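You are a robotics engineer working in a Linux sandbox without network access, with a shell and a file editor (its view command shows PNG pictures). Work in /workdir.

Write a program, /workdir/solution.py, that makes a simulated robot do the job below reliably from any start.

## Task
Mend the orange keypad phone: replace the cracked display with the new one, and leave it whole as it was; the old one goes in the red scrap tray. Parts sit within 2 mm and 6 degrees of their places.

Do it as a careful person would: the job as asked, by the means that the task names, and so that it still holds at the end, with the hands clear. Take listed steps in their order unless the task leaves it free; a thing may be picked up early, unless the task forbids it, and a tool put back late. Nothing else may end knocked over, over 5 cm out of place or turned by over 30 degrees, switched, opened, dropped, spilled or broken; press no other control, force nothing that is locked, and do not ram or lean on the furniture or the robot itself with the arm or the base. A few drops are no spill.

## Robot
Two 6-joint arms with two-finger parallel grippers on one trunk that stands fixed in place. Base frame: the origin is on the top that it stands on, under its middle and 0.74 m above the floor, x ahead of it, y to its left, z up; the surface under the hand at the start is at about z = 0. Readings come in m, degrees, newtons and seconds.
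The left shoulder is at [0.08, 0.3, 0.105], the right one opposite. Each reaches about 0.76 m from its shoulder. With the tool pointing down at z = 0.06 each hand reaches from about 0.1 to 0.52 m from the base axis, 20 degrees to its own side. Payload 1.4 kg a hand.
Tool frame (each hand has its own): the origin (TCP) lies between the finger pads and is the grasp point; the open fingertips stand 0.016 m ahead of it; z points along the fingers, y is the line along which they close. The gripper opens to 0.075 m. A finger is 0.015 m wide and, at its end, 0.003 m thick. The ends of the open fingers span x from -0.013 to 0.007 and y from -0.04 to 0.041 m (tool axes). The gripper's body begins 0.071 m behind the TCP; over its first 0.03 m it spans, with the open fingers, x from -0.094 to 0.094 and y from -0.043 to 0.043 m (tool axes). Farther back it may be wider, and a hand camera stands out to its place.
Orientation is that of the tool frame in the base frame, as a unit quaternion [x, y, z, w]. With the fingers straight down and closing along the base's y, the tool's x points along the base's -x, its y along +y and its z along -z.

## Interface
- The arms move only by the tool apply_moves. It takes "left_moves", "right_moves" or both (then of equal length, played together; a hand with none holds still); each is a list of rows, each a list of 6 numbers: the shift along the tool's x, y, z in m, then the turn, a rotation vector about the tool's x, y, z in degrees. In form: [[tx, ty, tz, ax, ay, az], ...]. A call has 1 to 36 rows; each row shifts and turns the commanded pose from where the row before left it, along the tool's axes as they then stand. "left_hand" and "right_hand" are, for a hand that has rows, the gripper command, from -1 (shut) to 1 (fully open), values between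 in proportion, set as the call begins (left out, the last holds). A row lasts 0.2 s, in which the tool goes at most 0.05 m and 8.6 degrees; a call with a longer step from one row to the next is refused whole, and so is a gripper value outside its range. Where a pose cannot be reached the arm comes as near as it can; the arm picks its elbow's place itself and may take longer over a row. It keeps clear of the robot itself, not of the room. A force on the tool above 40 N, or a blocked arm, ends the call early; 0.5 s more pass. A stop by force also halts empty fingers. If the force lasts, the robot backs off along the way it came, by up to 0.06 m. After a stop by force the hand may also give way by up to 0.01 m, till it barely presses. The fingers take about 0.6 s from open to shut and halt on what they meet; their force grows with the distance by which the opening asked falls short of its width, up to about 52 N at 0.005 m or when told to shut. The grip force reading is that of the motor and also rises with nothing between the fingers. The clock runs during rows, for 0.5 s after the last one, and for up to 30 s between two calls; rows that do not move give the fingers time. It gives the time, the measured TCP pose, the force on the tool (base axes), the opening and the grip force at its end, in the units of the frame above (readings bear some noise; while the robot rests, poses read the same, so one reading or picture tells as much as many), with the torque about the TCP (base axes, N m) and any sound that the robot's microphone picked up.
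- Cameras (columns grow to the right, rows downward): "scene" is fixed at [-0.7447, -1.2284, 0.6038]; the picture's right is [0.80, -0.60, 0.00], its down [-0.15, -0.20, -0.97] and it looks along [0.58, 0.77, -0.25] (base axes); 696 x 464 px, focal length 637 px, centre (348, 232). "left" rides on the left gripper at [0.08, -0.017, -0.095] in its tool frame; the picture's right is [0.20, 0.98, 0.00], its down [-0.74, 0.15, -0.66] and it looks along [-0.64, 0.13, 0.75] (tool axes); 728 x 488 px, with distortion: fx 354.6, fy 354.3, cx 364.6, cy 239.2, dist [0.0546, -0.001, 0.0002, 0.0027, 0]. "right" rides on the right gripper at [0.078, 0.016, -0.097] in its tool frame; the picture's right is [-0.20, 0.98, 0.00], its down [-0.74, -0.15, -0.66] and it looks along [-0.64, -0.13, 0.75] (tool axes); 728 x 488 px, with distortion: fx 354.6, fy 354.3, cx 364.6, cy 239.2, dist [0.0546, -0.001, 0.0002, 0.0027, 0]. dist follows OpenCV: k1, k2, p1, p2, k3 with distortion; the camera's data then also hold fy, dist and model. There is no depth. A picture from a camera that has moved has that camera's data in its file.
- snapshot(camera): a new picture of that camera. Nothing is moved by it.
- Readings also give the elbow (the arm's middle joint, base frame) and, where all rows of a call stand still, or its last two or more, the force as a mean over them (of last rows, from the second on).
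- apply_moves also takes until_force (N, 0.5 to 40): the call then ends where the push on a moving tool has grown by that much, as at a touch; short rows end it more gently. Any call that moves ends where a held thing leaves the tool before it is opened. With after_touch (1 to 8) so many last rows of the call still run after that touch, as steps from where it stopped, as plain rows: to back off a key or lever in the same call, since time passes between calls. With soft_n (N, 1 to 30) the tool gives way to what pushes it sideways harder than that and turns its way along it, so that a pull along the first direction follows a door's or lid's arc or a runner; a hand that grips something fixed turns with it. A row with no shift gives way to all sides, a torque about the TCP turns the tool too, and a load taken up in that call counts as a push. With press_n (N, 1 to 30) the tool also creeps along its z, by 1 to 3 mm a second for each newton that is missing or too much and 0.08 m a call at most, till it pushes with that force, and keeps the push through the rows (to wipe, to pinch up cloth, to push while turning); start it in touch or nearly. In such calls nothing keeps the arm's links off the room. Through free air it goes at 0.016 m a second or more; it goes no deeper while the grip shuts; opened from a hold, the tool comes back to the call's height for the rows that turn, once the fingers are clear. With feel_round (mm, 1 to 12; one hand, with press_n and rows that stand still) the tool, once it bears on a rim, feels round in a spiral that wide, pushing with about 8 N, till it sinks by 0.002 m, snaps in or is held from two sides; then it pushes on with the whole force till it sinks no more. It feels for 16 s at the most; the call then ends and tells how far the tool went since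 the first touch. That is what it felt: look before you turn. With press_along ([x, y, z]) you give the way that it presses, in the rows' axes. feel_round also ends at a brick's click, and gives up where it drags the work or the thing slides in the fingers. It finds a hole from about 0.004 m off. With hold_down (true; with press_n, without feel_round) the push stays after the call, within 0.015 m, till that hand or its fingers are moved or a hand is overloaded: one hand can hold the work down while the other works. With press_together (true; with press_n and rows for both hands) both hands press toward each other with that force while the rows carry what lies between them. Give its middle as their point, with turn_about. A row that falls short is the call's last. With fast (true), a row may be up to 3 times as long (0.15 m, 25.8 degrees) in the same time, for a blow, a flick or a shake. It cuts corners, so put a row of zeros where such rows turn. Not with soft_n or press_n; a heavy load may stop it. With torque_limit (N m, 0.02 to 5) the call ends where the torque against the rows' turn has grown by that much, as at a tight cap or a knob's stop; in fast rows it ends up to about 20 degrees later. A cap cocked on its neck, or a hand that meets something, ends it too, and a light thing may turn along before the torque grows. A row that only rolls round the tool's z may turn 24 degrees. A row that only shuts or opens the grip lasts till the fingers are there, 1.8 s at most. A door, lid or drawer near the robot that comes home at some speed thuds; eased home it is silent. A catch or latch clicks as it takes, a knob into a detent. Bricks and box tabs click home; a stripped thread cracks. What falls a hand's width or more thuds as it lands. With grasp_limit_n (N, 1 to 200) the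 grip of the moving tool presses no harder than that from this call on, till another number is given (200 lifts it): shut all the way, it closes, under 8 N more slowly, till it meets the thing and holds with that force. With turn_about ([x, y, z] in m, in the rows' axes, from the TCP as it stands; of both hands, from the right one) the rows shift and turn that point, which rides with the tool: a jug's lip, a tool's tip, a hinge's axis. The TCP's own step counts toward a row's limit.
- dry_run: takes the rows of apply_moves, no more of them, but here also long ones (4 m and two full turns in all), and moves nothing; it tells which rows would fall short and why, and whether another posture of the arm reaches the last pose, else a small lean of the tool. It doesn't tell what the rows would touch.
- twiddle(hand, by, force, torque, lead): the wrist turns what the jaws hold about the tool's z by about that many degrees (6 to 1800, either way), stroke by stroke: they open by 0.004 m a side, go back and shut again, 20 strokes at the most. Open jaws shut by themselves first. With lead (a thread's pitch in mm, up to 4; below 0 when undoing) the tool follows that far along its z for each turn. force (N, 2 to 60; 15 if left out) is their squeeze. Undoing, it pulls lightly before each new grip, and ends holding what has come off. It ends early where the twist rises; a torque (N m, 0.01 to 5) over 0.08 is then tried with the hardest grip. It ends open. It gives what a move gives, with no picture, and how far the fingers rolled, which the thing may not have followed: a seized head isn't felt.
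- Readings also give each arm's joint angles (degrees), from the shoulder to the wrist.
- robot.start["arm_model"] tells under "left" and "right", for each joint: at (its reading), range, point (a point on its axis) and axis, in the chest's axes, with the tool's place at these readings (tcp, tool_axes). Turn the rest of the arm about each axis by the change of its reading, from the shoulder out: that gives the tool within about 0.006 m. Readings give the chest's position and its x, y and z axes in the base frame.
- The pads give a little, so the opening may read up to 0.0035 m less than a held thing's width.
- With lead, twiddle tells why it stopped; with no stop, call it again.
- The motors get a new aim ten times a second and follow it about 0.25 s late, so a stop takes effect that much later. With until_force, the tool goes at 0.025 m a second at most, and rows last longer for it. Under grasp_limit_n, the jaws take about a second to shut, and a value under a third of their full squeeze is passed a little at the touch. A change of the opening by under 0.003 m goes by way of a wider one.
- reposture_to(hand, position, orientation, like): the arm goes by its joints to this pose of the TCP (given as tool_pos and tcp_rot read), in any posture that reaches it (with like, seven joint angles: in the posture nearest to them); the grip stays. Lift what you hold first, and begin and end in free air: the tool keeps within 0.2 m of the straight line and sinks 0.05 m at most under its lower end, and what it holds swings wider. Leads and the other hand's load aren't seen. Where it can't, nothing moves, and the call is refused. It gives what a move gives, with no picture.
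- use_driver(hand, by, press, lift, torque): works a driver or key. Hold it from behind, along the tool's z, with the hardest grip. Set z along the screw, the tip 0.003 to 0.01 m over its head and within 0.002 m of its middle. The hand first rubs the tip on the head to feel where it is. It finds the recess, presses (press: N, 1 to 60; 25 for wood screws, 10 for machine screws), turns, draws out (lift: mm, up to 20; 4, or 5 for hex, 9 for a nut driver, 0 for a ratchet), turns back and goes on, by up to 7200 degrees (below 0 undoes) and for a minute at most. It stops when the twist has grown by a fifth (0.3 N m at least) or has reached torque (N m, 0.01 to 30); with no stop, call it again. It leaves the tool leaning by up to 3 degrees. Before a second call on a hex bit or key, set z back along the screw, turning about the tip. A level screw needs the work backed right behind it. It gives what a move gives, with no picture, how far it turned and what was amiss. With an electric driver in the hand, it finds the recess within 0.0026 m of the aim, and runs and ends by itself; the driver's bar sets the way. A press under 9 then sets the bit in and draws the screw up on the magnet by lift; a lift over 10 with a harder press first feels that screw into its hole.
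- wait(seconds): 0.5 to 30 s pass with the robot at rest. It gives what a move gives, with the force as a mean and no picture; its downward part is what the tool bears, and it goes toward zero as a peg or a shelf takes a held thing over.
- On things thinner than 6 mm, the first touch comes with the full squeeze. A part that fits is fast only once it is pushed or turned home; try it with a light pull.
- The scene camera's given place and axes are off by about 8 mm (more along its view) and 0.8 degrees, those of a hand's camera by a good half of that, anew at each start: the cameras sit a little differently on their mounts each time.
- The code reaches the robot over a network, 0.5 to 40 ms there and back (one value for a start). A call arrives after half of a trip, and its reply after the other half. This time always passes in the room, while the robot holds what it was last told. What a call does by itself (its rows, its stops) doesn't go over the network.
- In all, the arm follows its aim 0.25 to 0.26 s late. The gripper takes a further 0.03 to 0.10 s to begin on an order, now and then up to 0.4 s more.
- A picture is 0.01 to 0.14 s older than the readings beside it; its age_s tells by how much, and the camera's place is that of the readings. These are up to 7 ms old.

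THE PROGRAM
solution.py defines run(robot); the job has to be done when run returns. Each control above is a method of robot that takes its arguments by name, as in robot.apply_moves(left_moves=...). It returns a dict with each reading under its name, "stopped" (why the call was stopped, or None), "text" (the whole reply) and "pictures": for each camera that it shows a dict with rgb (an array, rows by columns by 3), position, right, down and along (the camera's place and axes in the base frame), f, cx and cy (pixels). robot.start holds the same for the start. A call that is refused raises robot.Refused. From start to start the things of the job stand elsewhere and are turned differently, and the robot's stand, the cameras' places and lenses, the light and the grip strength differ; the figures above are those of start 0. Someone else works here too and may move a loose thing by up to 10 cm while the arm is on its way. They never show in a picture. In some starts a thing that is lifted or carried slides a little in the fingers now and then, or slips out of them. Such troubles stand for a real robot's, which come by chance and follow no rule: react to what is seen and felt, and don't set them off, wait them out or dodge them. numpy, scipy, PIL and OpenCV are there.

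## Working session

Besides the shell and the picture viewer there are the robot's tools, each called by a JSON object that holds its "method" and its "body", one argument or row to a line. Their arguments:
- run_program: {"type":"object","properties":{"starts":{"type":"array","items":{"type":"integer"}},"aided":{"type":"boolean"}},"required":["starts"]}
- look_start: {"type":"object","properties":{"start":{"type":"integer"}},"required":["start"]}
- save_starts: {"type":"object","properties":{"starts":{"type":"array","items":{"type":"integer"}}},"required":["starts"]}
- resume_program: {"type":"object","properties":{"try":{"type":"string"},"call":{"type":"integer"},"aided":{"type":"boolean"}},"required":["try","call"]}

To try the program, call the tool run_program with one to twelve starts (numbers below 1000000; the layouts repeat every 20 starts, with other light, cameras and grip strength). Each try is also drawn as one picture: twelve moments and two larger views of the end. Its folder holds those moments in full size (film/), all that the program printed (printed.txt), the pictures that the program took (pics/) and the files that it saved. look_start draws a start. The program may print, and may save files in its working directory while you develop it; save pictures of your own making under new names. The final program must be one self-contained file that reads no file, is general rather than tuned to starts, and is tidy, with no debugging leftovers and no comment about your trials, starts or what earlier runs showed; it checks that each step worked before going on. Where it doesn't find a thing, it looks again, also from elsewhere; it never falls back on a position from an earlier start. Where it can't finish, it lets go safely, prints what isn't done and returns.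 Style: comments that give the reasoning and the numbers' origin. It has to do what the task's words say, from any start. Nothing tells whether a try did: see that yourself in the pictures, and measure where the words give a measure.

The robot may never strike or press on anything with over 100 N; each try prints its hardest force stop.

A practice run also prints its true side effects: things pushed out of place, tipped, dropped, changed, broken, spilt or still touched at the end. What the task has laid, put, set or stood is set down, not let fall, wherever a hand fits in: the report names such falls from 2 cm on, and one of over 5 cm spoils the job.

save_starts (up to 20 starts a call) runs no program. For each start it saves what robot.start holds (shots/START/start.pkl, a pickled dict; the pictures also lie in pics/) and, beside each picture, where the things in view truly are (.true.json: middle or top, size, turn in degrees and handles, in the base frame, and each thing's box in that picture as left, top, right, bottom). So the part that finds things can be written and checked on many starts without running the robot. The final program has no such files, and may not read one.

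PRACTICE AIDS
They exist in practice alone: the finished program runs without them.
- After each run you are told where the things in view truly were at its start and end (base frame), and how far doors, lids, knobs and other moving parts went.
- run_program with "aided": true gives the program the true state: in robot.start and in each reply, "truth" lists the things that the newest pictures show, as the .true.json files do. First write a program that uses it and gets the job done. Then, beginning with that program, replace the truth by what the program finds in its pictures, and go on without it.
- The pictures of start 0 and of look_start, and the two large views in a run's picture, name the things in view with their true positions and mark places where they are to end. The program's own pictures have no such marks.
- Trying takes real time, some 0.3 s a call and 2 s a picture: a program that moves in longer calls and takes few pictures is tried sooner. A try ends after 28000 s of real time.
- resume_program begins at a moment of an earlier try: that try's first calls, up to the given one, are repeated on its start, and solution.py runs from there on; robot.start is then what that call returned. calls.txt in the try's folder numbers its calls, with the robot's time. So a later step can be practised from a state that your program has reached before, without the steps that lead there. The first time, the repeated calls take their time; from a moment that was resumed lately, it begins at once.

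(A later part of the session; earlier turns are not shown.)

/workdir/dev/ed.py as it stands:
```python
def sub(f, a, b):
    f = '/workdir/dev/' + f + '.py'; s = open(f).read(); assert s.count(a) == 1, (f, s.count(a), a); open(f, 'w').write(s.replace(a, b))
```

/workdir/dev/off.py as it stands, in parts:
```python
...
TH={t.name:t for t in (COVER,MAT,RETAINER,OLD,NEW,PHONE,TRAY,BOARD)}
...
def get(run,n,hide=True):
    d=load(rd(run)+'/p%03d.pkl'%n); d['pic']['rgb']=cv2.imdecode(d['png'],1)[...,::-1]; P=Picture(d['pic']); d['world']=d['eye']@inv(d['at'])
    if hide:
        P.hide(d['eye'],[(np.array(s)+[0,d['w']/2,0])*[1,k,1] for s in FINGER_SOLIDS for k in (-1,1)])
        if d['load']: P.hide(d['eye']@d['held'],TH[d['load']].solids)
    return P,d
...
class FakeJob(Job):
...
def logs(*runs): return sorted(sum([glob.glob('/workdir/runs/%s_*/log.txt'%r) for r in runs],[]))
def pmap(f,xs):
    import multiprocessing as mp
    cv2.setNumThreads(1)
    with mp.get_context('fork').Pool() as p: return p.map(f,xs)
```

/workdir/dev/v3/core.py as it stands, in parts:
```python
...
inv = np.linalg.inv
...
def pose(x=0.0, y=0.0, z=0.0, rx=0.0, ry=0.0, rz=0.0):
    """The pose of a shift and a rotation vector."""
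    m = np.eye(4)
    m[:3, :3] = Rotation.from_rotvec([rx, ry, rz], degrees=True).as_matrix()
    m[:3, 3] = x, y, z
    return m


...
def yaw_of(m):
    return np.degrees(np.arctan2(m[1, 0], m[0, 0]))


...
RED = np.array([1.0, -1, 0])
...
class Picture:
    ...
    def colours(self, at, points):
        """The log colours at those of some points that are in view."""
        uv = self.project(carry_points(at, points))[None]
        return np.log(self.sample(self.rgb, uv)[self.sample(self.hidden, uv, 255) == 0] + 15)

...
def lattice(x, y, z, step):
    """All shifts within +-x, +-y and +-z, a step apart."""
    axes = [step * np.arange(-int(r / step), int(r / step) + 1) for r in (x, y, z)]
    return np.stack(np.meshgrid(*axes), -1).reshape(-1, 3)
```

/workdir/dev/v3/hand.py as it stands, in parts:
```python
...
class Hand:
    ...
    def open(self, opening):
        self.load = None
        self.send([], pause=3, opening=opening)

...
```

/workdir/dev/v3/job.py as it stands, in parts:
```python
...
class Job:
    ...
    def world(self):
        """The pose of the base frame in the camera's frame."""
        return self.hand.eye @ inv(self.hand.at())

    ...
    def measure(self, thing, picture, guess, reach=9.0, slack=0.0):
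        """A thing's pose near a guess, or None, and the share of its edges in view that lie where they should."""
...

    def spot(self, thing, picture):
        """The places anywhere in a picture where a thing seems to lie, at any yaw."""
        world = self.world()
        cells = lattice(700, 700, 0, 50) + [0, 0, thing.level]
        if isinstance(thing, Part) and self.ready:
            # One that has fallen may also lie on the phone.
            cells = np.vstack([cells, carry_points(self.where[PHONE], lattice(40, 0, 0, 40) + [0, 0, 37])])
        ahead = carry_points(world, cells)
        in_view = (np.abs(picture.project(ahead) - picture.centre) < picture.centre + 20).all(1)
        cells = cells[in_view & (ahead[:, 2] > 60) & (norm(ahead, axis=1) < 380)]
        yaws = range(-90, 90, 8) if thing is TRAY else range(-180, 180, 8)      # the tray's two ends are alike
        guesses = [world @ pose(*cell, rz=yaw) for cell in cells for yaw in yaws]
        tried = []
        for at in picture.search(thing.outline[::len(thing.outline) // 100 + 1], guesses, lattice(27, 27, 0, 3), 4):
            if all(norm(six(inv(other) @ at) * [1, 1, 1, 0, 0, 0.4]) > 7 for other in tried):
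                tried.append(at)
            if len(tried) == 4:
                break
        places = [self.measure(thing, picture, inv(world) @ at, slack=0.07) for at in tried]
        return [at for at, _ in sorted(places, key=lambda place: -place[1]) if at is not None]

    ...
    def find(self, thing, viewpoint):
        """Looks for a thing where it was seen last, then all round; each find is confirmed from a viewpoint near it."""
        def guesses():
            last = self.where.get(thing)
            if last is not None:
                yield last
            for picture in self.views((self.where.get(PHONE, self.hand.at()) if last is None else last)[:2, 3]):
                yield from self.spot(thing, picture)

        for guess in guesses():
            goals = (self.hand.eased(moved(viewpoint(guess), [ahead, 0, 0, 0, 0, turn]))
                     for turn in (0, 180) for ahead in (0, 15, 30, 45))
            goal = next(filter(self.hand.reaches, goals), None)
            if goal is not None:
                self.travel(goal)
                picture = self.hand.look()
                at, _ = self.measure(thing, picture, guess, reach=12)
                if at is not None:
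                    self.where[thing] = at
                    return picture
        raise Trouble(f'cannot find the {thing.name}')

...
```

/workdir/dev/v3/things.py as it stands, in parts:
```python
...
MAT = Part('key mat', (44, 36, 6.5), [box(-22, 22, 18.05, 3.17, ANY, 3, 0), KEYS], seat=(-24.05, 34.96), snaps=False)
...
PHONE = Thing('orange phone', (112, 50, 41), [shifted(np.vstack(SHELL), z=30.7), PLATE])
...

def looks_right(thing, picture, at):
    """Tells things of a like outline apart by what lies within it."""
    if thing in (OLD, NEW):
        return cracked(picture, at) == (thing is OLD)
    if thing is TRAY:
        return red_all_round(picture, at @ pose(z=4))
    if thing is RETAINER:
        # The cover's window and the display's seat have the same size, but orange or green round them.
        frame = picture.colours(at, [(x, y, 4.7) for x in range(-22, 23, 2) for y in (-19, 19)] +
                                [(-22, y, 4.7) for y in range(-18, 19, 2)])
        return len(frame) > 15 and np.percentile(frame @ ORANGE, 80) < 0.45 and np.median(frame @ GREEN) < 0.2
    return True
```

```bash
cd /workdir && cat dev/hand.py; cat dev/dbg.py dev/flip.py dev/off.py dev/sum.sh
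```

```text
# ------------------------------------------------------------------ the arm
# The grip frame has its origin between the fingers' ends, y along their closing and z up
# along them, so it lies like the base frame when the hand points down.

TOOL_TO_GRIP = pose(1.2, 0, 15.6, 0, 180, 0)
WIDEST = 75.0
ROOM = 9.0      # the fingers open this much wider than a part: enough for the arm's error, and clear of its neighbours


class Arm:
    """The left arm's kinematics, from the model that the robot gives."""
    JOINTS = [0, 1, 3, 4, 5, 6]     # the third of the seven readings is a dummy

    def __init__(self, start):
        model = start['arm_model']['left']
        chest = np.array(start['chest position'])
        self.home = np.array(model['at'])[self.JOINTS]
        self.limits = np.array(model['range'])[self.JOINTS]
        self.points = 1000 * (np.array(model['point'])[self.JOINTS] + chest)
        self.axes = np.array(model['axis'])[self.JOINTS]
        self.axes /= norm(self.axes, axis=1, keepdims=True)
        tool = pose(*1000 * (model['tcp'] + chest))
        tool[:3, :3] = Rotation.from_matrix(np.transpose(model['tool_axes'])).as_matrix()
        self.grip = tool @ TOOL_TO_GRIP

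    def chain(self, angles):
        """The grip's pose, and its slopes (mm and degrees for each degree of a joint)."""
        turns = Rotation.from_rotvec(self.axes * (angles - self.home)[:, None], degrees=True).as_matrix()
        at, axes, points = np.eye(4), [], []
        for axis, point, turn in zip(self.axes, self.points, turns):
            axes.append(at[:3, :3] @ axis)
            points.append(carry_points(at, point))
            at = at @ np.vstack([np.c_[turn, point - turn @ point], [0, 0, 0, 1]])
        at = at @ self.grip
        return at, np.c_[np.radians(np.cross(axes, at[:3, 3] - points)), axes].T

    def solve(self, goal):
        """The joint angles for a pose of the grip, or None."""
        angles = self.home.copy()
        for _ in range(60):
            at, slopes = self.chain(angles)
            miss = offset(at, goal)
            if np.abs(miss).max() < 1e-3:
                return angles
            step = np.linalg.solve(slopes.T @ slopes + 1e-4 * np.eye(6), slopes.T @ miss)
            angles = angles + step * min(1, 20 / np.abs(step).max())
        return None


def offset(a, b):
    """The shift and turn, in base axes, that take pose a to pose b."""
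    return np.r_[b[:3, 3] - a[:3, 3], six(b @ inv(a))[3:]]


def moved(at, change):
    """A pose shifted and turned on the spot, in base axes."""
    out = pose(0, 0, 0, *change[3:]) @ at
    out[:3, 3] = at[:3, 3] + change[:3]
    return out


# Corners of the left finger's silhouette in the grip frame, y counted from its inner face.
FINGER = np.array([(-6.26, 13.99, 44.6), (-6.11, 7.54, 28.86), (-6.13, 2.6, 1.24),
                   (-5.52, -0.07, 2), (5.51, -0.12, 2), (29.63, 0.67, 28.6)])
FINGER_SOLIDS = [[(-6, 0, 2), (6, 0, 2), (-6, 2.6, 1), (6, 2.6, 2), (-6, 7.5, 29), (30, 0, 29), (-6, 0, 29)],
                 [(-6, 7.5, 29), (30, 0, 29), (-6, 0, 29), (-7, 32, 82), (60, 0, 72), (-7, 0, 82)]]


def finger_outline(opening):
    rows = []
    for side in (-1, 1):
        corners = (FINGER + [0, opening / 2, 0]) * [1, side, 1]
        for a, b in zip(corners, corners[1:]):
            # The fingers are dark grey on a lighter, greener ground; the short edge at the tip gets closer points.
            cut, step = (0.25, 0.7) if norm(b - a) < 5 else (0.1, 1.5)
            rows.append(line(a + cut * (b - a), b - cut * (b - a), (0.3, -1.3, 0), step=step))
            rows[-1][:, 3:6] *= side
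    return np.vstack(rows)


def rows_through(grips):
    """The rows of a call that leads the grip through some poses."""
    tools = [grip @ inv(TOOL_TO_GRIP) for grip in grips]
    return [(six(inv(a) @ b) / [1000, 1000, 1000, 1, 1, 1]).tolist() for a, b in zip(tools, tools[1:])]


class Trouble(Exception):
    """A step went wrong. The hand is made safe, and the step is tried again."""


class Hand:
    """The left hand with its camera. Poses are true ones: the readings, corrected by what the camera saw."""
    STIFFNESS = np.array([80, 80, 80, 10, 10, 10])      # N m/rad: each joint's torque over its lag

    def __init__(self, robot):
        self.robot, self.reply, self.arm = robot, robot.start, Arm(robot.start)
        self.command = self.reading()
        camera = robot.start['pictures']['left']
        lens = pose(*1000 * np.array(camera['position']))
        lens[:3, :3] = Rotation.from_matrix(np.transpose([camera[k] for k in ('right', 'down', 'along')])).as_matrix()
        self.eye = inv(lens) @ self.arm.grip    # the grip's pose in the camera's frame
        self.calibrated = False
        self.bias = np.zeros(6)                 # how far each joint truly stands from its reading
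        self.rest = np.zeros(6)                 # the hand's error that the bias leaves unexplained
        self.trim = np.zeros(3)                 # how far the command leads the hand against friction
        self.load, self.held = None, None       # the part in the fingers, and its pose in the grip frame
        self.heard = ''

    def reading(self):
        tool = pose(*1000 * np.array(self.reply['left_tool_pos']))
        tool[:3, :3] = Rotation.from_quat(self.reply['left_tcp_rot']).as_matrix()
        return tool @ TOOL_TO_GRIP

    def opening(self):
        return 1000 * self.reply['left_opening']

    def angles(self):
        """The joints' angles. Worked out from the pose, they are finer than their own readings."""
        angles = self.arm.solve(self.reading())
        return np.array(self.reply['left_joint angles'])[Arm.JOINTS] if angles is None else angles

    def at(self):
        return moved(self.arm.chain(self.angles() + self.bias)[0], self.rest)

    def in_range(self, goal):
        """Whether a pose lies 3 degrees inside the joints' ranges."""
        angles, (low, high) = self.arm.solve(goal), self.arm.limits.T + self.bias
        return angles is not None and ((low + 3 < angles) & (angles < high - 3)).all()

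    def eased(self, goal):
        """Far out, the wrist can't bend enough to point straight down; there the hand leans outward as it must."""
        x, y, _ = goal[:3, 3] - self.arm.points[0]
        goals = (moved(goal, np.r_[0, 0, 0, y, -x, 0] * lean / np.hypot(x, y)) for lean in range(0, 25, 3))
        return next(filter(self.in_range, goals), goal)

    def reaches(self, goal):
        """Whether a pose is in range, and 10 mm clear of where the arm meets itself."""
        if not self.in_range(goal):
            return False
        command = self.arm.chain(self.arm.solve(goal) - self.bias)[0]
        inward = self.arm.points[0] - carry_points(command, inv(self.eye)[:3, 3])
        nearer = moved(command, np.r_[10 * inward / norm(inward), 0, 0, 0])
        reply = self.robot.dry_run(left_moves=rows_through([self.command, command, nearer]))
        return 'fall short' not in reply['text']

    def aim(self, goal, force=(0, 0, 0), point=None):
        """The command that takes the hand to a pose and, if something holds it there, pushes with a force (N).

        The joints are springs, so each is sent on by its share of the torque over its stiffness."""
        angles = self.arm.solve(moved(goal, np.r_[self.trim, 0, 0, 0] - self.rest))
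        if angles is None:
            raise Trouble('a pose is out of reach')
        lever = np.zeros(3) if point is None else point - goal[:3, 3]
        torque = self.arm.chain(angles)[1].T @ np.r_[np.degrees(force), np.cross(lever, force)] / 1000
        return self.arm.chain(angles - self.bias + np.degrees(torque / self.STIFFNESS))[0]

    def send(self, commands, step=20.0, pause=1, opening=None):
        """Moves through commands in rows of at most step mm and 6 degrees, then rests for pause rows."""
        way = [self.command]
        for command in commands:
            start = way[-1]
            change = offset(start, command)
            count = int(max(1, np.ceil(norm(change[:3]) / step), np.ceil(norm(change[3:]) / 6)))
            way += [moved(start, change * (i + 1) / count) for i in range(count)]
        way += way[-1:] * pause
        options = {} if opening is None else {'left_hand': float(np.clip(2 * opening / WIDEST - 1, -1, 1))}
        for first in range(0, len(way) - 1, 36):
            piece = way[first:first + 37]
            try:
                self.reply = self.robot.apply_moves(left_moves=rows_through(piece), **options)
            except self.robot.Refused as refusal:
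                raise Trouble(f'a move was refused: {refusal}') from refusal
            self.command = piece[-1]
            self.heard += str(self.reply.get('heard', ''))
            cut_short = self.reply['stopped'] or any('out of reach' in key for key in self.reply)
            if cut_short:
                self.command = self.reading()
            if self.load and self.opening() < self.load.width - 6:
                name, self.load = self.load.name, None
                raise Trouble(f'the {name} slipped out of the fingers')
            if cut_short:
                raise Trouble(f'a move was cut short: {self.reply["stopped"] or "out of reach"}')

    def go(self, *goals, **options):
        self.send([self.aim(self.eased(goal)) for goal in goals], **options)

    def settle(self, goal, tolerance):
        """The joints stick, then jump by about 1 mm, so the command is nudged till the hand happens to be close.

        It always comes from above: when the shutting fingers shake the joints loose, it must sink, not rise."""
        tolerance = np.broadcast_to(tolerance, 3)
        for _ in range(10):
            miss = offset(self.at(), goal)[:3]
            if (np.abs(miss) <= tolerance).all():
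                return
            if norm(offset(self.command, self.aim(self.eased(goal)))[:3]) < 0.3:
                self.trim = np.clip(self.trim + 0.6 * miss, -7, 7)
            if miss[2] > tolerance[2]:
                self.go(moved(goal, [0, 0, 5, 0, 0, 0]))
            self.go(goal, step=8)

    def open(self, opening):
        self.load = None
        self.send([], pause=3, opening=opening)

    def shut(self, part):
        """Grips; the pads give, so a part that is held squarely reads 1.4 mm less than its width."""
        self.send([], pause=6, opening=0)
        opening = self.opening()
        if abs(opening - (part.width - 1.4)) > 2:
            self.open(part.width + ROOM)    # what was caught askew falls back before the hand moves
            raise Trouble(f'the fingers shut to {opening:.0f} mm, not on the {part.name}')
        self.load = part

    def look(self):
        """A new picture, with the fingers and their load masked. It also shows how the load lies now."""
        picture = Picture(self.robot.snapshot(camera='left')['pictures']['left'])
        opening = self.opening()
        if not self.calibrated:
            # The camera sits some 4 mm and 0.3 degrees from its stated place; the fingers show where.
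            outline = finger_outline(opening)
            guess = picture.search(outline, [self.eye], lattice(13, 13, 13, 1.5), 1)[0]
            eye, share, _ = picture.fit(outline, guess, (3, 3, 3, 0.3, 0.3, 0.3), (5, 3, 2))
            if share > 0.75:
                self.eye, self.calibrated = eye, True
        picture.hide(self.eye, [(np.array(solid) + [0, opening / 2, 0]) * [1, side, 1]
                                for solid in FINGER_SOLIDS for side in (-1, 1)])
        if self.load:
            self.held = self.see_load(picture)
            picture.hide(self.eye @ self.held, self.load.solids)
        return picture

    def see_load(self, picture):
        """The pads fix a part's side-to-side place, roll and yaw; it can only slide and pitch between them."""
        outline, last, spread = self.load.outline, self.eye @ self.held, (2, 0.5, 2, 0.7, 3, 0.7)
        at, share, _ = picture.fit(outline, last, spread, (3, 2, 2))
        if share < 0.8:
            guesses = [last @ pose(ry=pitch) for pitch in range(-30, 31, 5)]
            fits = [picture.fit(outline, guess, spread, (3, 2, 2))
                    for guess in picture.search(outline, guesses, lattice(10, 0, 6, 1), 1)[:4]]
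            best = max(fits, key=lambda fit: fit[1])
            # Like edges may lie behind the load, so it counts as having slid only if that fits clearly better.
            if best[1] > share + 0.15:
                at, share, _ = best
        if share < 0.5:
            raise Trouble(f'cannot see how the {self.load.name} lies in the fingers')
        return inv(self.eye) @ at


# ---- development only
import pickle, time, traceback
np.set_printoptions(precision=1, suppress=True, linewidth=200)
LOG = open('log.txt', 'w'); STATE = dict(n=0, call=0, job=None, t0=time.time())
def log(*a):
    print(*a, file=LOG, flush=True)
def _wrap(cls, name, after=None, before=None):
    f = getattr(cls, name)
    def g(self, *a, **k):
        if before: before(self, *a, **k)
        r = f(self, *a, **k)
        if after: after(self, r, *a, **k)
        return r
    setattr(cls, name, g)
def _init(self, r, *a): STATE['job'] = self
_wrap(Job, '__init__', _init)
_P = Picture.__init__
def _pinit(self, data):
    _P(self, data); STATE['n'] += 1; self.n = STATE['n']; j = STATE['job']
    if j:
        h = j.hand
        pickle.dump(dict(pic={k: v for k, v in data.items() if k != 'rgb'}, eye=h.eye, at=h.at(), w=h.opening(), load=h.load and h.load.name, held=h.held,
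                         where={t.name: m for t, m in j.where.items()}, fitted=[p.name for p in j.fitted], png=cv2.imencode('.png', data['rgb'][..., ::-1])[1]), open('p%03d.pkl' % self.n, 'wb'))
Picture.__init__ = _pinit
FITS = []
_wrap(Picture, 'fit', lambda s, r, o, *a, **k: FITS.append((r[1], r[2], r[2] / len(o))))
def _best():
    b = max(FITS, key=lambda f: f[0] * f[1]) if FITS else (0, 0, 0); FITS.clear(); return '%.2f/%.2f' % (b[0], b[2])
_clear = lambda *a, **k: FITS.clear()
def _rel(j, m): return six(inv(j.where[PHONE]) @ m) if PHONE in j.where else six(m)
_wrap(Job, 'measure', lambda s, r, t, p, g, **k: log('  p%d measure' % p.n, t.name, _best(), 'guess', _rel(s, g)[[0, 1, 2, 5]], None if r[0] is None else _rel(s, r[0]), 'hand', None if r[0] is None else six(inv(r[0]) @ s.hand.at())), _clear)
_wrap(Job, 'sight_phone', lambda s, r, p, *a, **k: log('  p%d phone' % p.n, _best(), 'rest', s.hand.rest), _clear)
_wrap(Hand, 'see_load', lambda s, r, p: log('  p%d held' % p.n, _best(), six(r)), _clear)
_wrap(Job, 'misfit', lambda s, r, p, at: log('  misfit', p.name, '%.2f %.2f' % r, six(inv(s.where[PHONE] @ p.seat) @ at), s.hand.heard, 'IN' if s.hand.load else 'FREE'))
_wrap(Hand, 'shut', lambda s, r, p: log('  shut %.1f' % s.opening()))
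_wrap(Job, 'survey', lambda s, r: log('bias', s.hand.bias, 'phone', six(s.where[PHONE]), 'eye', six(inv(s.hand.eye))))
for _n in ('bring', 'pick', 'insert', 'set_down', 'free_hand', 'let_go', 'turn_round'):
    _wrap(Job, _n, None, lambda s, *a, _n=_n: log('%s t=%.0f real=%.0f c%d' % (_n, s.hand.reply['time_s'], time.time() - STATE['t0'], STATE['call']), *[x.name for x in a if isinstance(x, Thing)]))
_T = Trouble.__init__
def _tinit(self, m):
    _T(self, m); r = STATE['job'].hand.reply; log('TROUBLE', m, '| t', r['time_s'], 'stopped', r['stopped'], 'heard', r.get('heard'), 'hand', _rel(STATE['job'], STATE['job'].hand.at()))
Trouble.__init__ = _tinit

MOVES = open('moves.txt', 'w')
class _Spy:
    def __init__(self, r): self.r = r; self.n = 0
    def __getattr__(self, k):
        f = getattr(self.r, k)
        if k in ('start', 'Refused'): return f
        def g(**a):
            r = f(**a); self.n += 1
            if k == 'apply_moves':
                ex = {q: v for q, v in r.items() if v and not q.startswith(('left_', 'right', 'chest', 'left joints', 'text', 'time', 'pictures', 'stops so', 'head'))}
                print(self.n, r['time_s'], len(a['left_moves']), a.get('left_hand'), r['left_tool_pos'], r['left_wrist_force'], r['left_opening'], r['left_grip_force'], ex or '', file=MOVES, flush=True)
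                if ex and list(ex) != ['heard']: log('  REPLY', self.n, ex)
                elif ex: log('  heard', ex['heard'])
            STATE['call'] = self.n
            return r
        return g
_run = run
def run(robot):
    try: _run(_Spy(robot))
    finally: log('END t=%.0f real=%.0f' % (STATE['job'].hand.reply['time_s'], time.time() - STATE['t0']))

# ---- development only: lays one part down the wrong way round before it is fetched
_bring = Job.bring; FLIP = {}
def _fbring(self, part, target):
    if not FLIP:
        ph = self.where[PHONE][:2, 3]
        FLIP.update(part=[NEW, MAT, RETAINER, COVER][int(np.clip(round((ph[1] - 188) / 50), 0, 3))])
    if target is PHONE and part is FLIP['part']:
        FLIP['part'] = None
        self.locate(part); at = self.where[part]; self.pick(part)
        for yaw in sorted(range(-150, 151, 10), key=abs):
            g = pose(*at[:3, 3], rz=yaw)
            if self.hand.reaches(g) and self.hand.reaches(g @ pose(rz=180)) and abs(yaw) > 30: break
        self.lay(g); self.locate(part)
        self.travel(self.above(self.where[part] @ pose(rz=180)))
        self.where[part] = self.measure(part, self.hand.look(), self.where[part], reach=12)[0]
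        self.pick(part); self.lay(pose(*at[:3, 3], rz=175)); log('FLIPPED', part.name)
    return _bring(self, part, target)
Job.bring = _fbring
# offline access to dbg pickles
exec(open('/workdir/dev/core.py').read()); exec(open('/workdir/dev/things.py').read()); exec(open('/workdir/dev/hand.py').read()); exec(open('/workdir/dev/job.py').read()); exec(open('/workdir/dev/vt.py').read())
TH={t.name:t for t in (COVER,MAT,RETAINER,OLD,NEW,PHONE,TRAY,BOARD)}
def rd(run): return glob.glob('/workdir/runs/%s*'%run)[0]
def get(run,n,hide=True):
    d=load(rd(run)+'/p%03d.pkl'%n); d['pic']['rgb']=cv2.imdecode(d['png'],1)[...,::-1]; P=Picture(d['pic']); d['world']=d['eye']@inv(d['at'])
    if hide:
        P.hide(d['eye'],[(np.array(s)+[0,d['w']/2,0])*[1,k,1] for s in FINGER_SOLIDS for k in (-1,1)])
        if d['load']: P.hide(d['eye']@d['held'],TH[d['load']].solids)
    return P,d
def show(run,ns,cols=3,s=0.75,roi=None):
    ims=[]
    for n in ns:
        r=run
        if isinstance(n,tuple): r,n=n
        P,d=get(r,n); im=draw(P,[],s,roi); cv2.putText(im,'%s p%d'%(r,n),(4,14),0,0.5,(0,255,255),1); ims.append(im)
    cv2.imwrite('/workdir/v/m.jpg',grid(ims,cols),[1,88])
import re,types
class FakeJob(Job):
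    def __init__(s,d):
        s.d=d; s.where={TH[k]:v.copy() for k,v in d['where'].items()}; s.fitted={TH[k] for k in d['fitted']}
        s.hand=types.SimpleNamespace(load=TH.get(d['load']),eye=d['eye'],held=d['held']); s.seen=None; s.ready=True
    def world(s): return s.d['world']
    def learn(s,grip,lasting=True): s.seen=s.hand.eye@inv(grip)
def logs(*runs): return sorted(sum([glob.glob('/workdir/runs/%s_*/log.txt'%r) for r in runs],[]))
def pmap(f,xs):
    import multiprocessing as mp
    cv2.setNumThreads(1)
    with mp.get_context('fork').Pool() as p: return p.map(f,xs)
#!/bin/bash
for d in /workdir/runs/$1_*; do echo "== $(basename $d) $(grep END $d/log.txt) n=$(ls $d/p*.pkl | wc -l)"; grep -E "^TROUBLE|REPLY" $d/log.txt | grep -v "head pan" | head -12 | cut -c1-${2:-140}; grep "heard" $d/log.txt | grep -v "head pan\|TROUBLE\|heard pop$\|heard snap$" | cut -c1-100; grep -E "misfit.* -?[0-9]\.[0-9]* -?[0-9]\.[0-9]* \[" $d/log.txt | awk '{for(i=1;i<=NF;i++) if($i ~ /^[0-9-]/){printf "%s %s/%s%s ", substr($(i-1),1,3), $i, $(i+1), ($NF=="IN"?"":"f"); break}} END{print ""}'; done
```

```bash
cd /workdir && cat > /tmp/e.py <<'EOF'
exec(open('/workdir/dev/ed.py').read())
sub('things','''def looks_right(thing, picture, at):''','''def key_tint(picture, at):
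    """How much redder the mat's "end" key is than its green "call" key: over 0.1, but 0 for any other two keys."""
    end, call = (picture.colours(at, lattice(2, 4, 0, 0.5) + [15.83, y, 6.29]) for y in (-10.87, 10.87))
    return (end @ RED).mean() - (call @ RED).mean() if len(end) and len(call) else 0.0


def looks_right(thing, picture, at):''')
sub('job','''    def spot(self, thing, picture):''','''    def right_way_round(self, part, picture, at, share):
        """A part's two ends look much alike, so a find is also tried the other way round.

        The wrong way fits worse by 0.1 or more, except for the mat, which only the colours of its keys tell."""
        other, other_share = self.measure(part, picture, at @ pose(rz=180), reach=6)
        if other is None:
            return at
        lead = key_tint(picture, self.world() @ other) - key_tint(picture, self.world() @ at) if part is MAT else \\
            other_share - share
        return other if lead > 0.05 else at

    def spot(self, thing, picture):''')
sub('job','''        lead = key_tint(picture, self.world() @ other) - key_tint(picture, self.world() @ at) if part is MAT else \\
            other_share - share
        return other if lead > 0.05 else at
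''','''        if part is MAT:
            share, other_share = (key_tint(picture, self.world() @ way) for way in (at, other))
        return other if other_share > share + 0.05 else at
''')
sub('job','''                at, _ = self.measure(thing, picture, guess, reach=12)
                if at is not None:
                    self.where[thing] = at
                    return picture
''','''                at, share = self.measure(thing, picture, guess, reach=12)
                if at is not None:
                    self.where[thing] = self.right_way_round(thing, picture, at, share) if isinstance(thing, Part) else at
                    return picture
''')
EOF
python3 /tmp/e.py; awk 'length>120{print FILENAME": "FNR": "length}' dev/core.py dev/things.py dev/hand.py dev/job.py; head -40 $(ls -d runs/035_*|head -1)/log.txt | cut -c1-200; nproc
```

```text
dev/job.py: 155: 122
free_hand t=0 real=0 c0
  p1 measure orange phone 0.68/0.46 guess [ 209.  185.    0. -180.] [ 209.3  183.6   -1.7   -0.5   -1.2 -179.9] hand [   8.1 -111.9  118.8    0.5    0.7  179.8]
  p1 measure orange phone 0.79/0.58 guess [210.  185.7   0.    4. ] [208.8 183.4  -1.3  -1.5  -0.    0.1] hand [ -6.8 110.5 120.    1.2   0.   -0.2]
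  p1 measure orange phone 0.44/0.37 guess [ 262.  185.    0. -180.] None hand None
  p1 measure orange phone 0.78/0.57 guess [210.1 177.8   0.    4. ] [208.8 183.4  -1.4  -1.6  -0.1   0.1] hand [ -6.8 110.4 120.2   1.3   0.1  -0.2]
  p2 measure orange phone 0.94/0.84 guess [208.8 183.4  -1.3   0.1] [204.8 186.1   2.3  -0.5   1.2  -0.1] hand [-14.9  -3.5  87.1   0.3  -0.8   0.5]
  p3 measure parts board 0.98/0.86 guess [  1.  161.   -0.9  -3.8] [ -0.1 159.8   0.1  -0.1  -0.2  -0. ] hand [ -29.4 -159.4  113.1    0.     0.     0. ]
  p3 measure parts board 0.61/0.56 guess [  -1.7   76.8   -0.9 -179.8] None hand None
  p3 measure parts board 0.46/0.42 guess [   1.1  161.8   -0.9 -179.8] None hand None
  p3 measure parts board 0.46/0.44 guess [  1.3 160.1  -0.9 -83.8] None hand None
  p3 measure scrap tray 0.97/0.71 guess [  68.5 -155.2   -0.9   -1.8] [  72.  -152.8   -1.9    0.3    0.3   -0.2] hand [-103.1  153.6  113.9   -0.3   -0.4    0.2]
  p3 measure scrap tray 0.97/0.71 guess [  75.2 -153.6   -0.9   -9.8] [  72.3 -153.1   -2.2    0.1    0.2   -0.3] hand [-103.5  153.4  114.7   -0.2   -0.4    0.3]
  p3 measure scrap tray 0.54/0.44 guess [  64.9 -162.1   -0.9   86.2] None hand None
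  p3 measure scrap tray 0.53/0.45 guess [  63.1 -161.    -0.9  -89.8] None hand None
  p3 measure new display 0.49/0.38 guess [ -46.8 -124.4    6.1 -171.8] None hand None
  p3 measure new display 0.68/0.62 guess [ -43.7 -121.5    6.1  -83.8] [ -40.5 -122.5   -3.5    2.     0.7  -85.3] hand [-125.2   22.5  112.7   -2.    -0.8   85.3]
  p3 measure new display 0.45/0.40 guess [ -45.5 -122.8    6.1   92.2] None hand None
  p3 measure new display 0.37/0.37 guess [ 39.6  11.9   6.1 -99.8] None hand None
bias [ 0.1 -0.1  0.2 -0.8  1.1  0. ] phone [210.4 188.2   0.9   0.    0.   -0.2] eye [-84.1 -16.9 116.3  93.8 115.   43.1]
bring t=14 real=73 c12 front cover parts board
  p4 measure front cover 0.91/0.91 guess [ 0.   0.  30.7 -0. ] [-0.1  0.6 30.4  0.1 -0.1  0.1] hand [-0.4 -0.5 22.5 -0.2 -0.4 -0.1]
  p4 phone 1.00/0.26 rest [-0.  -0.2  0.2 -0.1  0.  -0.1]
pick t=23 real=84 c15 front cover
  p5 measure front cover 0.89/0.87 guess [-0.1 -0.  30.9 -0.1] [-0.2 -0.3 30.8 -0.2  0.  -0.1] hand [ 0.6  0.4  1.2 -0.  -0.  -0.1]
  shut 48.6
  heard pop
  p6 held 0.97/0.80 [-0.1 -0.1 -0.8  0.1 -0.1  0.1]
set_down t=34 real=100 c25 parts board
  p7 held 0.87/0.72 [ 0.2 -0.1 -1.1  0.4 -0.2  0.1]
  p7 measure parts board 0.99/0.70 guess [  2.9 159.2  -0.2  -0.4] [ -1.4 162.4   0.3   1.1   0.2  -0.1] hand [-1.4 20.3 47.8 -1.1 -0.1 -0.5]
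let_go t=42 real=114 c30
  p8 measure front cover 0.93/0.93 guess [-19.8 217.5   6.6  -0.1] [-20.6 218.    5.9   1.    0.5  -0.1] hand [-1.3 -1.1 44.6 -1.  -0.4 -0.1]
bring t=48 real=123 c37 key mat parts board
  p9 measure key mat 1.00/0.62 guess [-22.1  -0.5  34.6  -0.4] [-24.3  -0.1  34.8  -0.3   0.2  -0.3] hand [44.7 -0.  16.1 -0.3  0.2 -0.1]
  p9 phone 0.92/0.52 rest [0.2 0.  0.1 0.  0.2 0.1]
pick t=52 real=130 c43 key mat
  p10 measure key mat 1.00/0.63 guess [-24.   -0.1  34.9  -0.1] [-24.4  -0.6  35.3  -0.1  -0.4  -0.1] hand [ 0.3  0.   0.2 -0.2  0.6 -0.1]
  shut 34.7
  p11 held 0.93/0.45 [-0.  -0.1  0.   0.2 -2.4  0. ]
set_down t=62 real=141 c52 parts board
2
```

```bash
cd /workdir && cat > /tmp/e.py <<'EOF'
exec(open('/workdir/dev/ed.py').read())
sub('job','''self.right_way_round(thing, picture, at, share) if isinstance(thing, Part) else at''','''self.right_way_round(thing, picture, at, share)''')
sub('job','''    def right_way_round(self, part, picture, at, share):
        """A part's two ends look much alike, so a find is also tried the other way round.
''','''    def right_way_round(self, thing, picture, at, share):
        """A thing's two ends look much alike, so a find is also tried the other way round.
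''')
sub('job','''self.measure(part, picture, at @ pose(rz=180), reach=6)''','''self.measure(thing, picture, at @ pose(rz=180), reach=6)''')
sub('job','''        if part is MAT:
            share, other_share''','''        if thing is MAT:
            share, other_share''')
EOF
python3 /tmp/e.py
cat > dev/t_way.py <<'EOF'
exec(open('/workdir/dev/off.py').read())
import sys,time
cases=[]
for lg in logs('035','034','033'):
    run=lg.split('/')[-2]; L=open(lg).read().split('\n'); seen=set()
    for l in L:
        m=re.match(r'  p(\d+) measure (.*?) (\d\.\d\d)/(\d\.\d\d) guess \[(.*?)\] \[(.*?)\] hand \[(.*?)\]',l)
        if not m: continue
        n=int(m[1]); h=np.array(m[7].split(),float)
        if sum(1 for q in L if q.startswith('  p%d measure'%n))!=1: continue
        if h[2]<8: continue      # straddle pictures
        cases.append((run,n,m[2],np.array(m[6].split(),float)))
rng=np.random.default_rng(0); rng.shuffle(cases); cases=cases[:170]
def one(c):
    run,n,name,rel=c; P,d=get(run,n); J=FakeJob(d); t=TH[name]
    g=(J.where[PHONE] if PHONE in J.where and t is not PHONE else np.eye(4))@pose(*rel)
    if t is PHONE and PHONE in J.where: return None
    at,sh=J.measure(t,P,g,reach=12)
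    if at is None: return (run,n,name,'none')
    t0=time.time(); r=J.right_way_round(t,P,at,sh); dt=time.time()-t0
    ok1=r is at
    rev,rs=J.measure(t,P,at@pose(rz=180),reach=12)
    ok2='rej' if rev is None else abs(yaw_of(inv(at)@J.right_way_round(t,P,rev,rs)))<20
    return (run,n,name,ok1,ok2,round(sh,2),round(rs,2),round(dt,1))
R=[r for r in pmap(one,cases) if r]
import collections
print(collections.Counter((r[2],)+tuple(r[3:5]) for r in R))
for r in R:
    if r[3] is not True or r[4] is False: 
        if r[2]!='scrap tray': print(r)
for nm in TH:
    q=[r for r in R if r[2]==nm and len(r)>5]
    if q: print(nm,len(q),'min lead',min(r[5]-r[6] for r in q),'time',np.mean([r[7] for r in q]))
EOF
time python3 dev/t_way.py
```

```text
Counter({('key mat', True, np.True_): 35, ('front cover', True, 'rej'): 33, ('parts board', True, 'rej'): 30, ('retainer', True, np.True_): 27, ('new display', True, 'rej'): 17, ('cracked display', True, 'rej'): 11, ('scrap tray', True, np.False_): 8, ('orange phone', True, np.True_): 6, ('orange phone', True, 'rej'): 2, ('retainer', True, 'rej'): 1})
front cover 33 min lead 0.27 time 0.31212121212121213
key mat 35 min lead 0.0 time 0.10571428571428573
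retainer 28 min lead 0.1499999999999999 time 0.19999999999999996
cracked display 11 min lead 0.19999999999999996 time 0.2727272727272727
new display 17 min lead 0.26 time 0.2823529411764706
orange phone 8 min lead 0.17999999999999994 time 0.21250000000000002
scrap tray 8 min lead -0.010000000000000009 time 0.05
parts board 30 min lead 0.16000000000000003 time 0.08666666666666668
real	2m4.075s
user	3m49.205s
sys	0m10.147s
```

```bash
cd /workdir && awk 'length>120{print FILENAME": "FNR": "length}' dev/core.py dev/things.py dev/hand.py dev/job.py; dev/mk.sh && cat dev/flip.py >> solution.py && mkdir -p dev/v4 && cp dev/core.py dev/things.py dev/hand.py dev/job.py dev/v4/
```

```text
(no output)
```

{"method": "run_program", "body": {
  "starts": [4,3]
}}

```text
start 4: the program ran to its end; ended at 401 s after 353 calls; force stops 0; side effects: none; picture: runs/037_start4/film.png
truly, at the start (base frame, m): new display middle [0.193, 0.126, 0.016], turned -80.0 degrees; white key mat middle [0.284, 0.238, 0.038], turned -90.0 degrees; green keypad phone body middle [0.308, 0.238, 0.031], turned -90.0 degrees; steel display retainer middle [0.329, 0.238, 0.037], turned -90.0 degrees; orange front cover middle [0.308, 0.238, 0.036], turned -90.0 degrees; cracked display middle [0.332, 0.238, 0.036], turned -90.0 degrees; scrap tray top [0.378, 0.088, 0.004], turned -90.0 degrees; stripped grey chassis middle [0.323, -0.302, 0.027], turned -90.0 degrees; keypad phone leaflet middle [0.54, 0.333, 0.133], turned -91.0 degrees; silver shield cover middle [0.379, -0.171, 0.013], turned -90.0 degrees; beige parts board middle [0.308, 0.398, 0.007], turned -90.0 degrees; phone rebuild leaflet middle [0.577, -0.302, 0.133], turned -90.0 degrees; round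 gold buzzer motor middle [0.309, -0.177, 0.016], turned -90.0 degrees; white parts board middle [0.323, -0.137, 0.007], turned -90.0 degrees; grey parts board middle [0.323, -0.467, 0.009], turned -90.0 degrees; teal logic board middle [0.363, -0.091, 0.016], turned -90.0 degrees
truly, at the end (base frame, m): new display middle [0.332, 0.238, 0.036], turned -90.0 degrees; white key mat middle [0.284, 0.238, 0.038], turned -90.0 degrees; green keypad phone body middle [0.308, 0.238, 0.031], turned -90.0 degrees; steel display retainer middle [0.329, 0.238, 0.037], turned -90.0 degrees; orange front cover middle [0.308, 0.238, 0.036], turned -90.0 degrees; cracked display middle [0.379, 0.087, 0.006], turned -90.0 degrees; scrap tray top [0.378, 0.088, 0.004], turned -90.0 degrees; stripped grey chassis middle [0.323, -0.302, 0.027], turned -90.0 degrees; silver shield cover middle [0.379, -0.171, 0.013], turned -90.0 degrees; phone rebuild leaflet middle [0.577, -0.302, 0.133], turned -90.0 degrees; round gold buzzer motor middle [0.309, -0.177, 0.016], turned -90.0 degrees; black spares board middle [0.193, 0.126, 0.007], turned -80.0 degrees; beige parts board middle [0.308, 0.398, 0.007], turned -90.0 degrees; red scrap tray middle [0.378, 0.088, 0.01], turned -90.0 degrees; white parts board middle [0.323, -0.137, 0.007], turned -90.0 degrees; grey parts board middle [0.323, -0.467, 0.009], turned -90.0 degrees
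Done: the phone has its new display, and the cracked one lies in the scrap tray.

start 3: the program ran to its end; ended at 466 s after 432 calls; force stops 0; side effects: none; picture: runs/037_start3/film.png
truly, at the start (base frame, m): new display middle [0.149, 0.2, 0.016], turned -99.0 degrees; white key mat middle [0.234, 0.288, 0.038], turned -90.0 degrees; green keypad phone body middle [0.258, 0.288, 0.031], turned -90.0 degrees; orange front cover middle [0.258, 0.288, 0.036], turned -90.0 degrees; cracked display middle [0.282, 0.288, 0.036], turned -90.0 degrees; scrap tray top [0.328, 0.138, 0.004], turned -90.0 degrees; keypad phone leaflet middle [0.529, 0.296, 0.133], turned -83.0 degrees; phone rebuild leaflet middle [0.527, -0.252, 0.133], turned -90.0 degrees; stripped grey chassis middle [0.273, -0.252, 0.027], turned -90.0 degrees; red scrap tray middle [0.328, 0.138, 0.01], turned -90.0 degrees; grey parts board middle [0.273, -0.417, 0.009], turned -90.0 degrees; beige parts board middle [0.258, 0.448, 0.007], turned -90.0 degrees; slim black battery middle [0.197, -0.417, 0.017], turned 0.0 degrees; white parts board middle [0.273, -0.087, 0.007], turned -90.0 degrees; square camera module middle [0.259, -0.079, 0.018], turned -90.0 degrees; teal logic board middle [0.313, -0.041, 0.016], turned -90.0 degrees
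truly, at the end (base frame, m): new display middle [0.282, 0.288, 0.036], turned -90.0 degrees; white key mat middle [0.234, 0.288, 0.038], turned -90.0 degrees; green keypad phone body middle [0.258, 0.288, 0.031], turned -90.0 degrees; steel display retainer middle [0.279, 0.288, 0.037], turned -90.0 degrees; orange front cover middle [0.258, 0.288, 0.036], turned -90.0 degrees; cracked display middle [0.33, 0.138, 0.006], turned -90.0 degrees; scrap tray top [0.328, 0.138, 0.004], turned -90.0 degrees; phone rebuild leaflet middle [0.527, -0.252, 0.133], turned -90.0 degrees; stripped grey chassis middle [0.273, -0.252, 0.027], turned -90.0 degrees; black spares board middle [0.149, 0.2, 0.007], turned -99.0 degrees; beige parts board middle [0.258, 0.448, 0.007], turned -90.0 degrees; red scrap tray middle [0.328, 0.138, 0.01], turned -90.0 degrees; grey parts board middle [0.273, -0.417, 0.009], turned -90.0 degrees; slim black battery middle [0.197, -0.417, 0.017], turned 0.0 degrees; keypad phone leaflet middle [0.529, 0.296, 0.133], turned -83.0 degrees; white parts board middle [0.273, -0.087, 0.007], turned -90.0 degrees
cannot turn the retainer round; trying again
a move was cut short: out of reach
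Done: the phone has its new display, and the cracked one lies in the scrap tray.
```

```bash
cd /workdir && dev/sum.sh 037 && grep -nE "^(bring|pick|insert|set_down|free_hand|let_go|turn_round|FLIPPED|TROUBLE)|REPLY" runs/037_start3/log.txt | cut -c1-220
```

```text
== 037_start3 END t=466 real=746 n=74
TROUBLE cannot turn the retainer round | t 302.6 stopped None heard None hand [ 48.8 173.9  22.3   1.1   0.5 -80.3]
  REPLY 307 {'left hand out of reach, approached as far as the arm can': 'row 17 (row 17: joint 6 at its end (1 is at the shoulder); short b
TROUBLE a move was cut short: out of reach | t 312.3 stopped None heard None hand [ 34.6 169.8  48.2  -0.3  -0.6 -89.5]
dis 0.42/0.47 dis 0.48/-0.20f dis 0.49/-0.26f ret 0.16/0.03 ret 0.64/-0.51f mat 0.25/0.21 mat 0.29/0.33f cov 0.20/0.61 cov 0.23/0.25f 
== 037_start4 END t=401 real=622 n=64
dis 0.26/0.37 dis 0.27/0.23f ret 0.30/-0.07 ret 0.22/-0.06f mat 0.56/0.12 mat 0.31/0.15f cov 0.55/0.83 cov 0.38/0.41f 
1:free_hand t=0 real=0 c0
29:bring t=23 real=37 c18 front cover parts board
33:pick t=28 real=43 c21 front cover
39:set_down t=38 real=61 c31 parts board
43:let_go t=46 real=77 c37
46:bring t=53 real=88 c44 key mat parts board
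50:pick t=57 real=94 c47 key mat
54:set_down t=68 real=108 c57 parts board
58:let_go t=76 real=118 c63
61:bring t=82 real=128 c70 retainer parts board
65:pick t=85 real=134 c73 retainer
70:set_down t=95 real=148 c82 parts board
74:let_go t=103 real=160 c88
77:bring t=109 real=169 c95 cracked display scrap tray
81:pick t=113 real=175 c98 cracked display
85:set_down t=124 real=192 c108 scrap tray
89:let_go t=131 real=204 c114
92:bring t=138 real=214 c121 new display orange phone
96:pick t=142 real=219 c124 new display
101:insert t=154 real=238 c136 new display
107:let_go t=167 real=262 c143
114:pick t=176 real=276 c153 retainer
119:let_go t=208 real=330 c192
123:pick t=223 real=351 c201 retainer
127:let_go t=241 real=379 c212
128:FLIPPED retainer
129:bring t=245 real=385 c215 retainer orange phone
133:pick t=248 real=390 c219 retainer
137:turn_round t=257 real=405 c228
138:let_go t=264 real=415 c239
142:pick t=270 real=427 c250 retainer
146:turn_round t=280 real=443 c260
147:let_go t=286 real=453 c270
151:pick t=292 real=464 c281 retainer
155:turn_round t=303 real=480 c291
156:TROUBLE cannot turn the retainer round | t 302.6 stopped None heard None hand [ 48.8 173.9  22.3   1.1   0.5 -80.3]
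157:free_hand t=303 real=483 c303
158:set_down t=303 real=483 c303 parts board
162:  REPLY 307 {'left hand out of reach, approached as far as the arm can': 'row 17 (row 17: joint 6 at its end (1 is at the shoulder); short by 0.0 m and 6.0 degrees)'}
163:TROUBLE a move was cut short: out of reach | t 312.3 stopped None heard None hand [ 34.6 169.8  48.2  -0.3  -0.6 -89.5]
164:let_go t=319 real=513 c313
165:bring t=325 real=520 c317 retainer parts board
173:bring t=340 real=545 c331 new display orange phone
178:bring t=346 real=553 c334 retainer orange phone
182:pick t=351 real=560 c337 retainer
187:insert t=364 real=580 c350 retainer
194:let_go t=383 real=617 c362
199:bring t=389 real=627 c369 key mat orange phone
203:pick t=392 real=632 c372 key mat
207:insert t=404 real=650 c384 key mat
213:let_go t=417 real=667 c391
218:bring t=423 real=675 c398 front cover orange phone
222:pick t=427 real=680 c401 front cover
226:insert t=441 real=700 c414 front cover
233:let_go t=456 real=733 c423
238:free_hand t=463 real=743 c430
```

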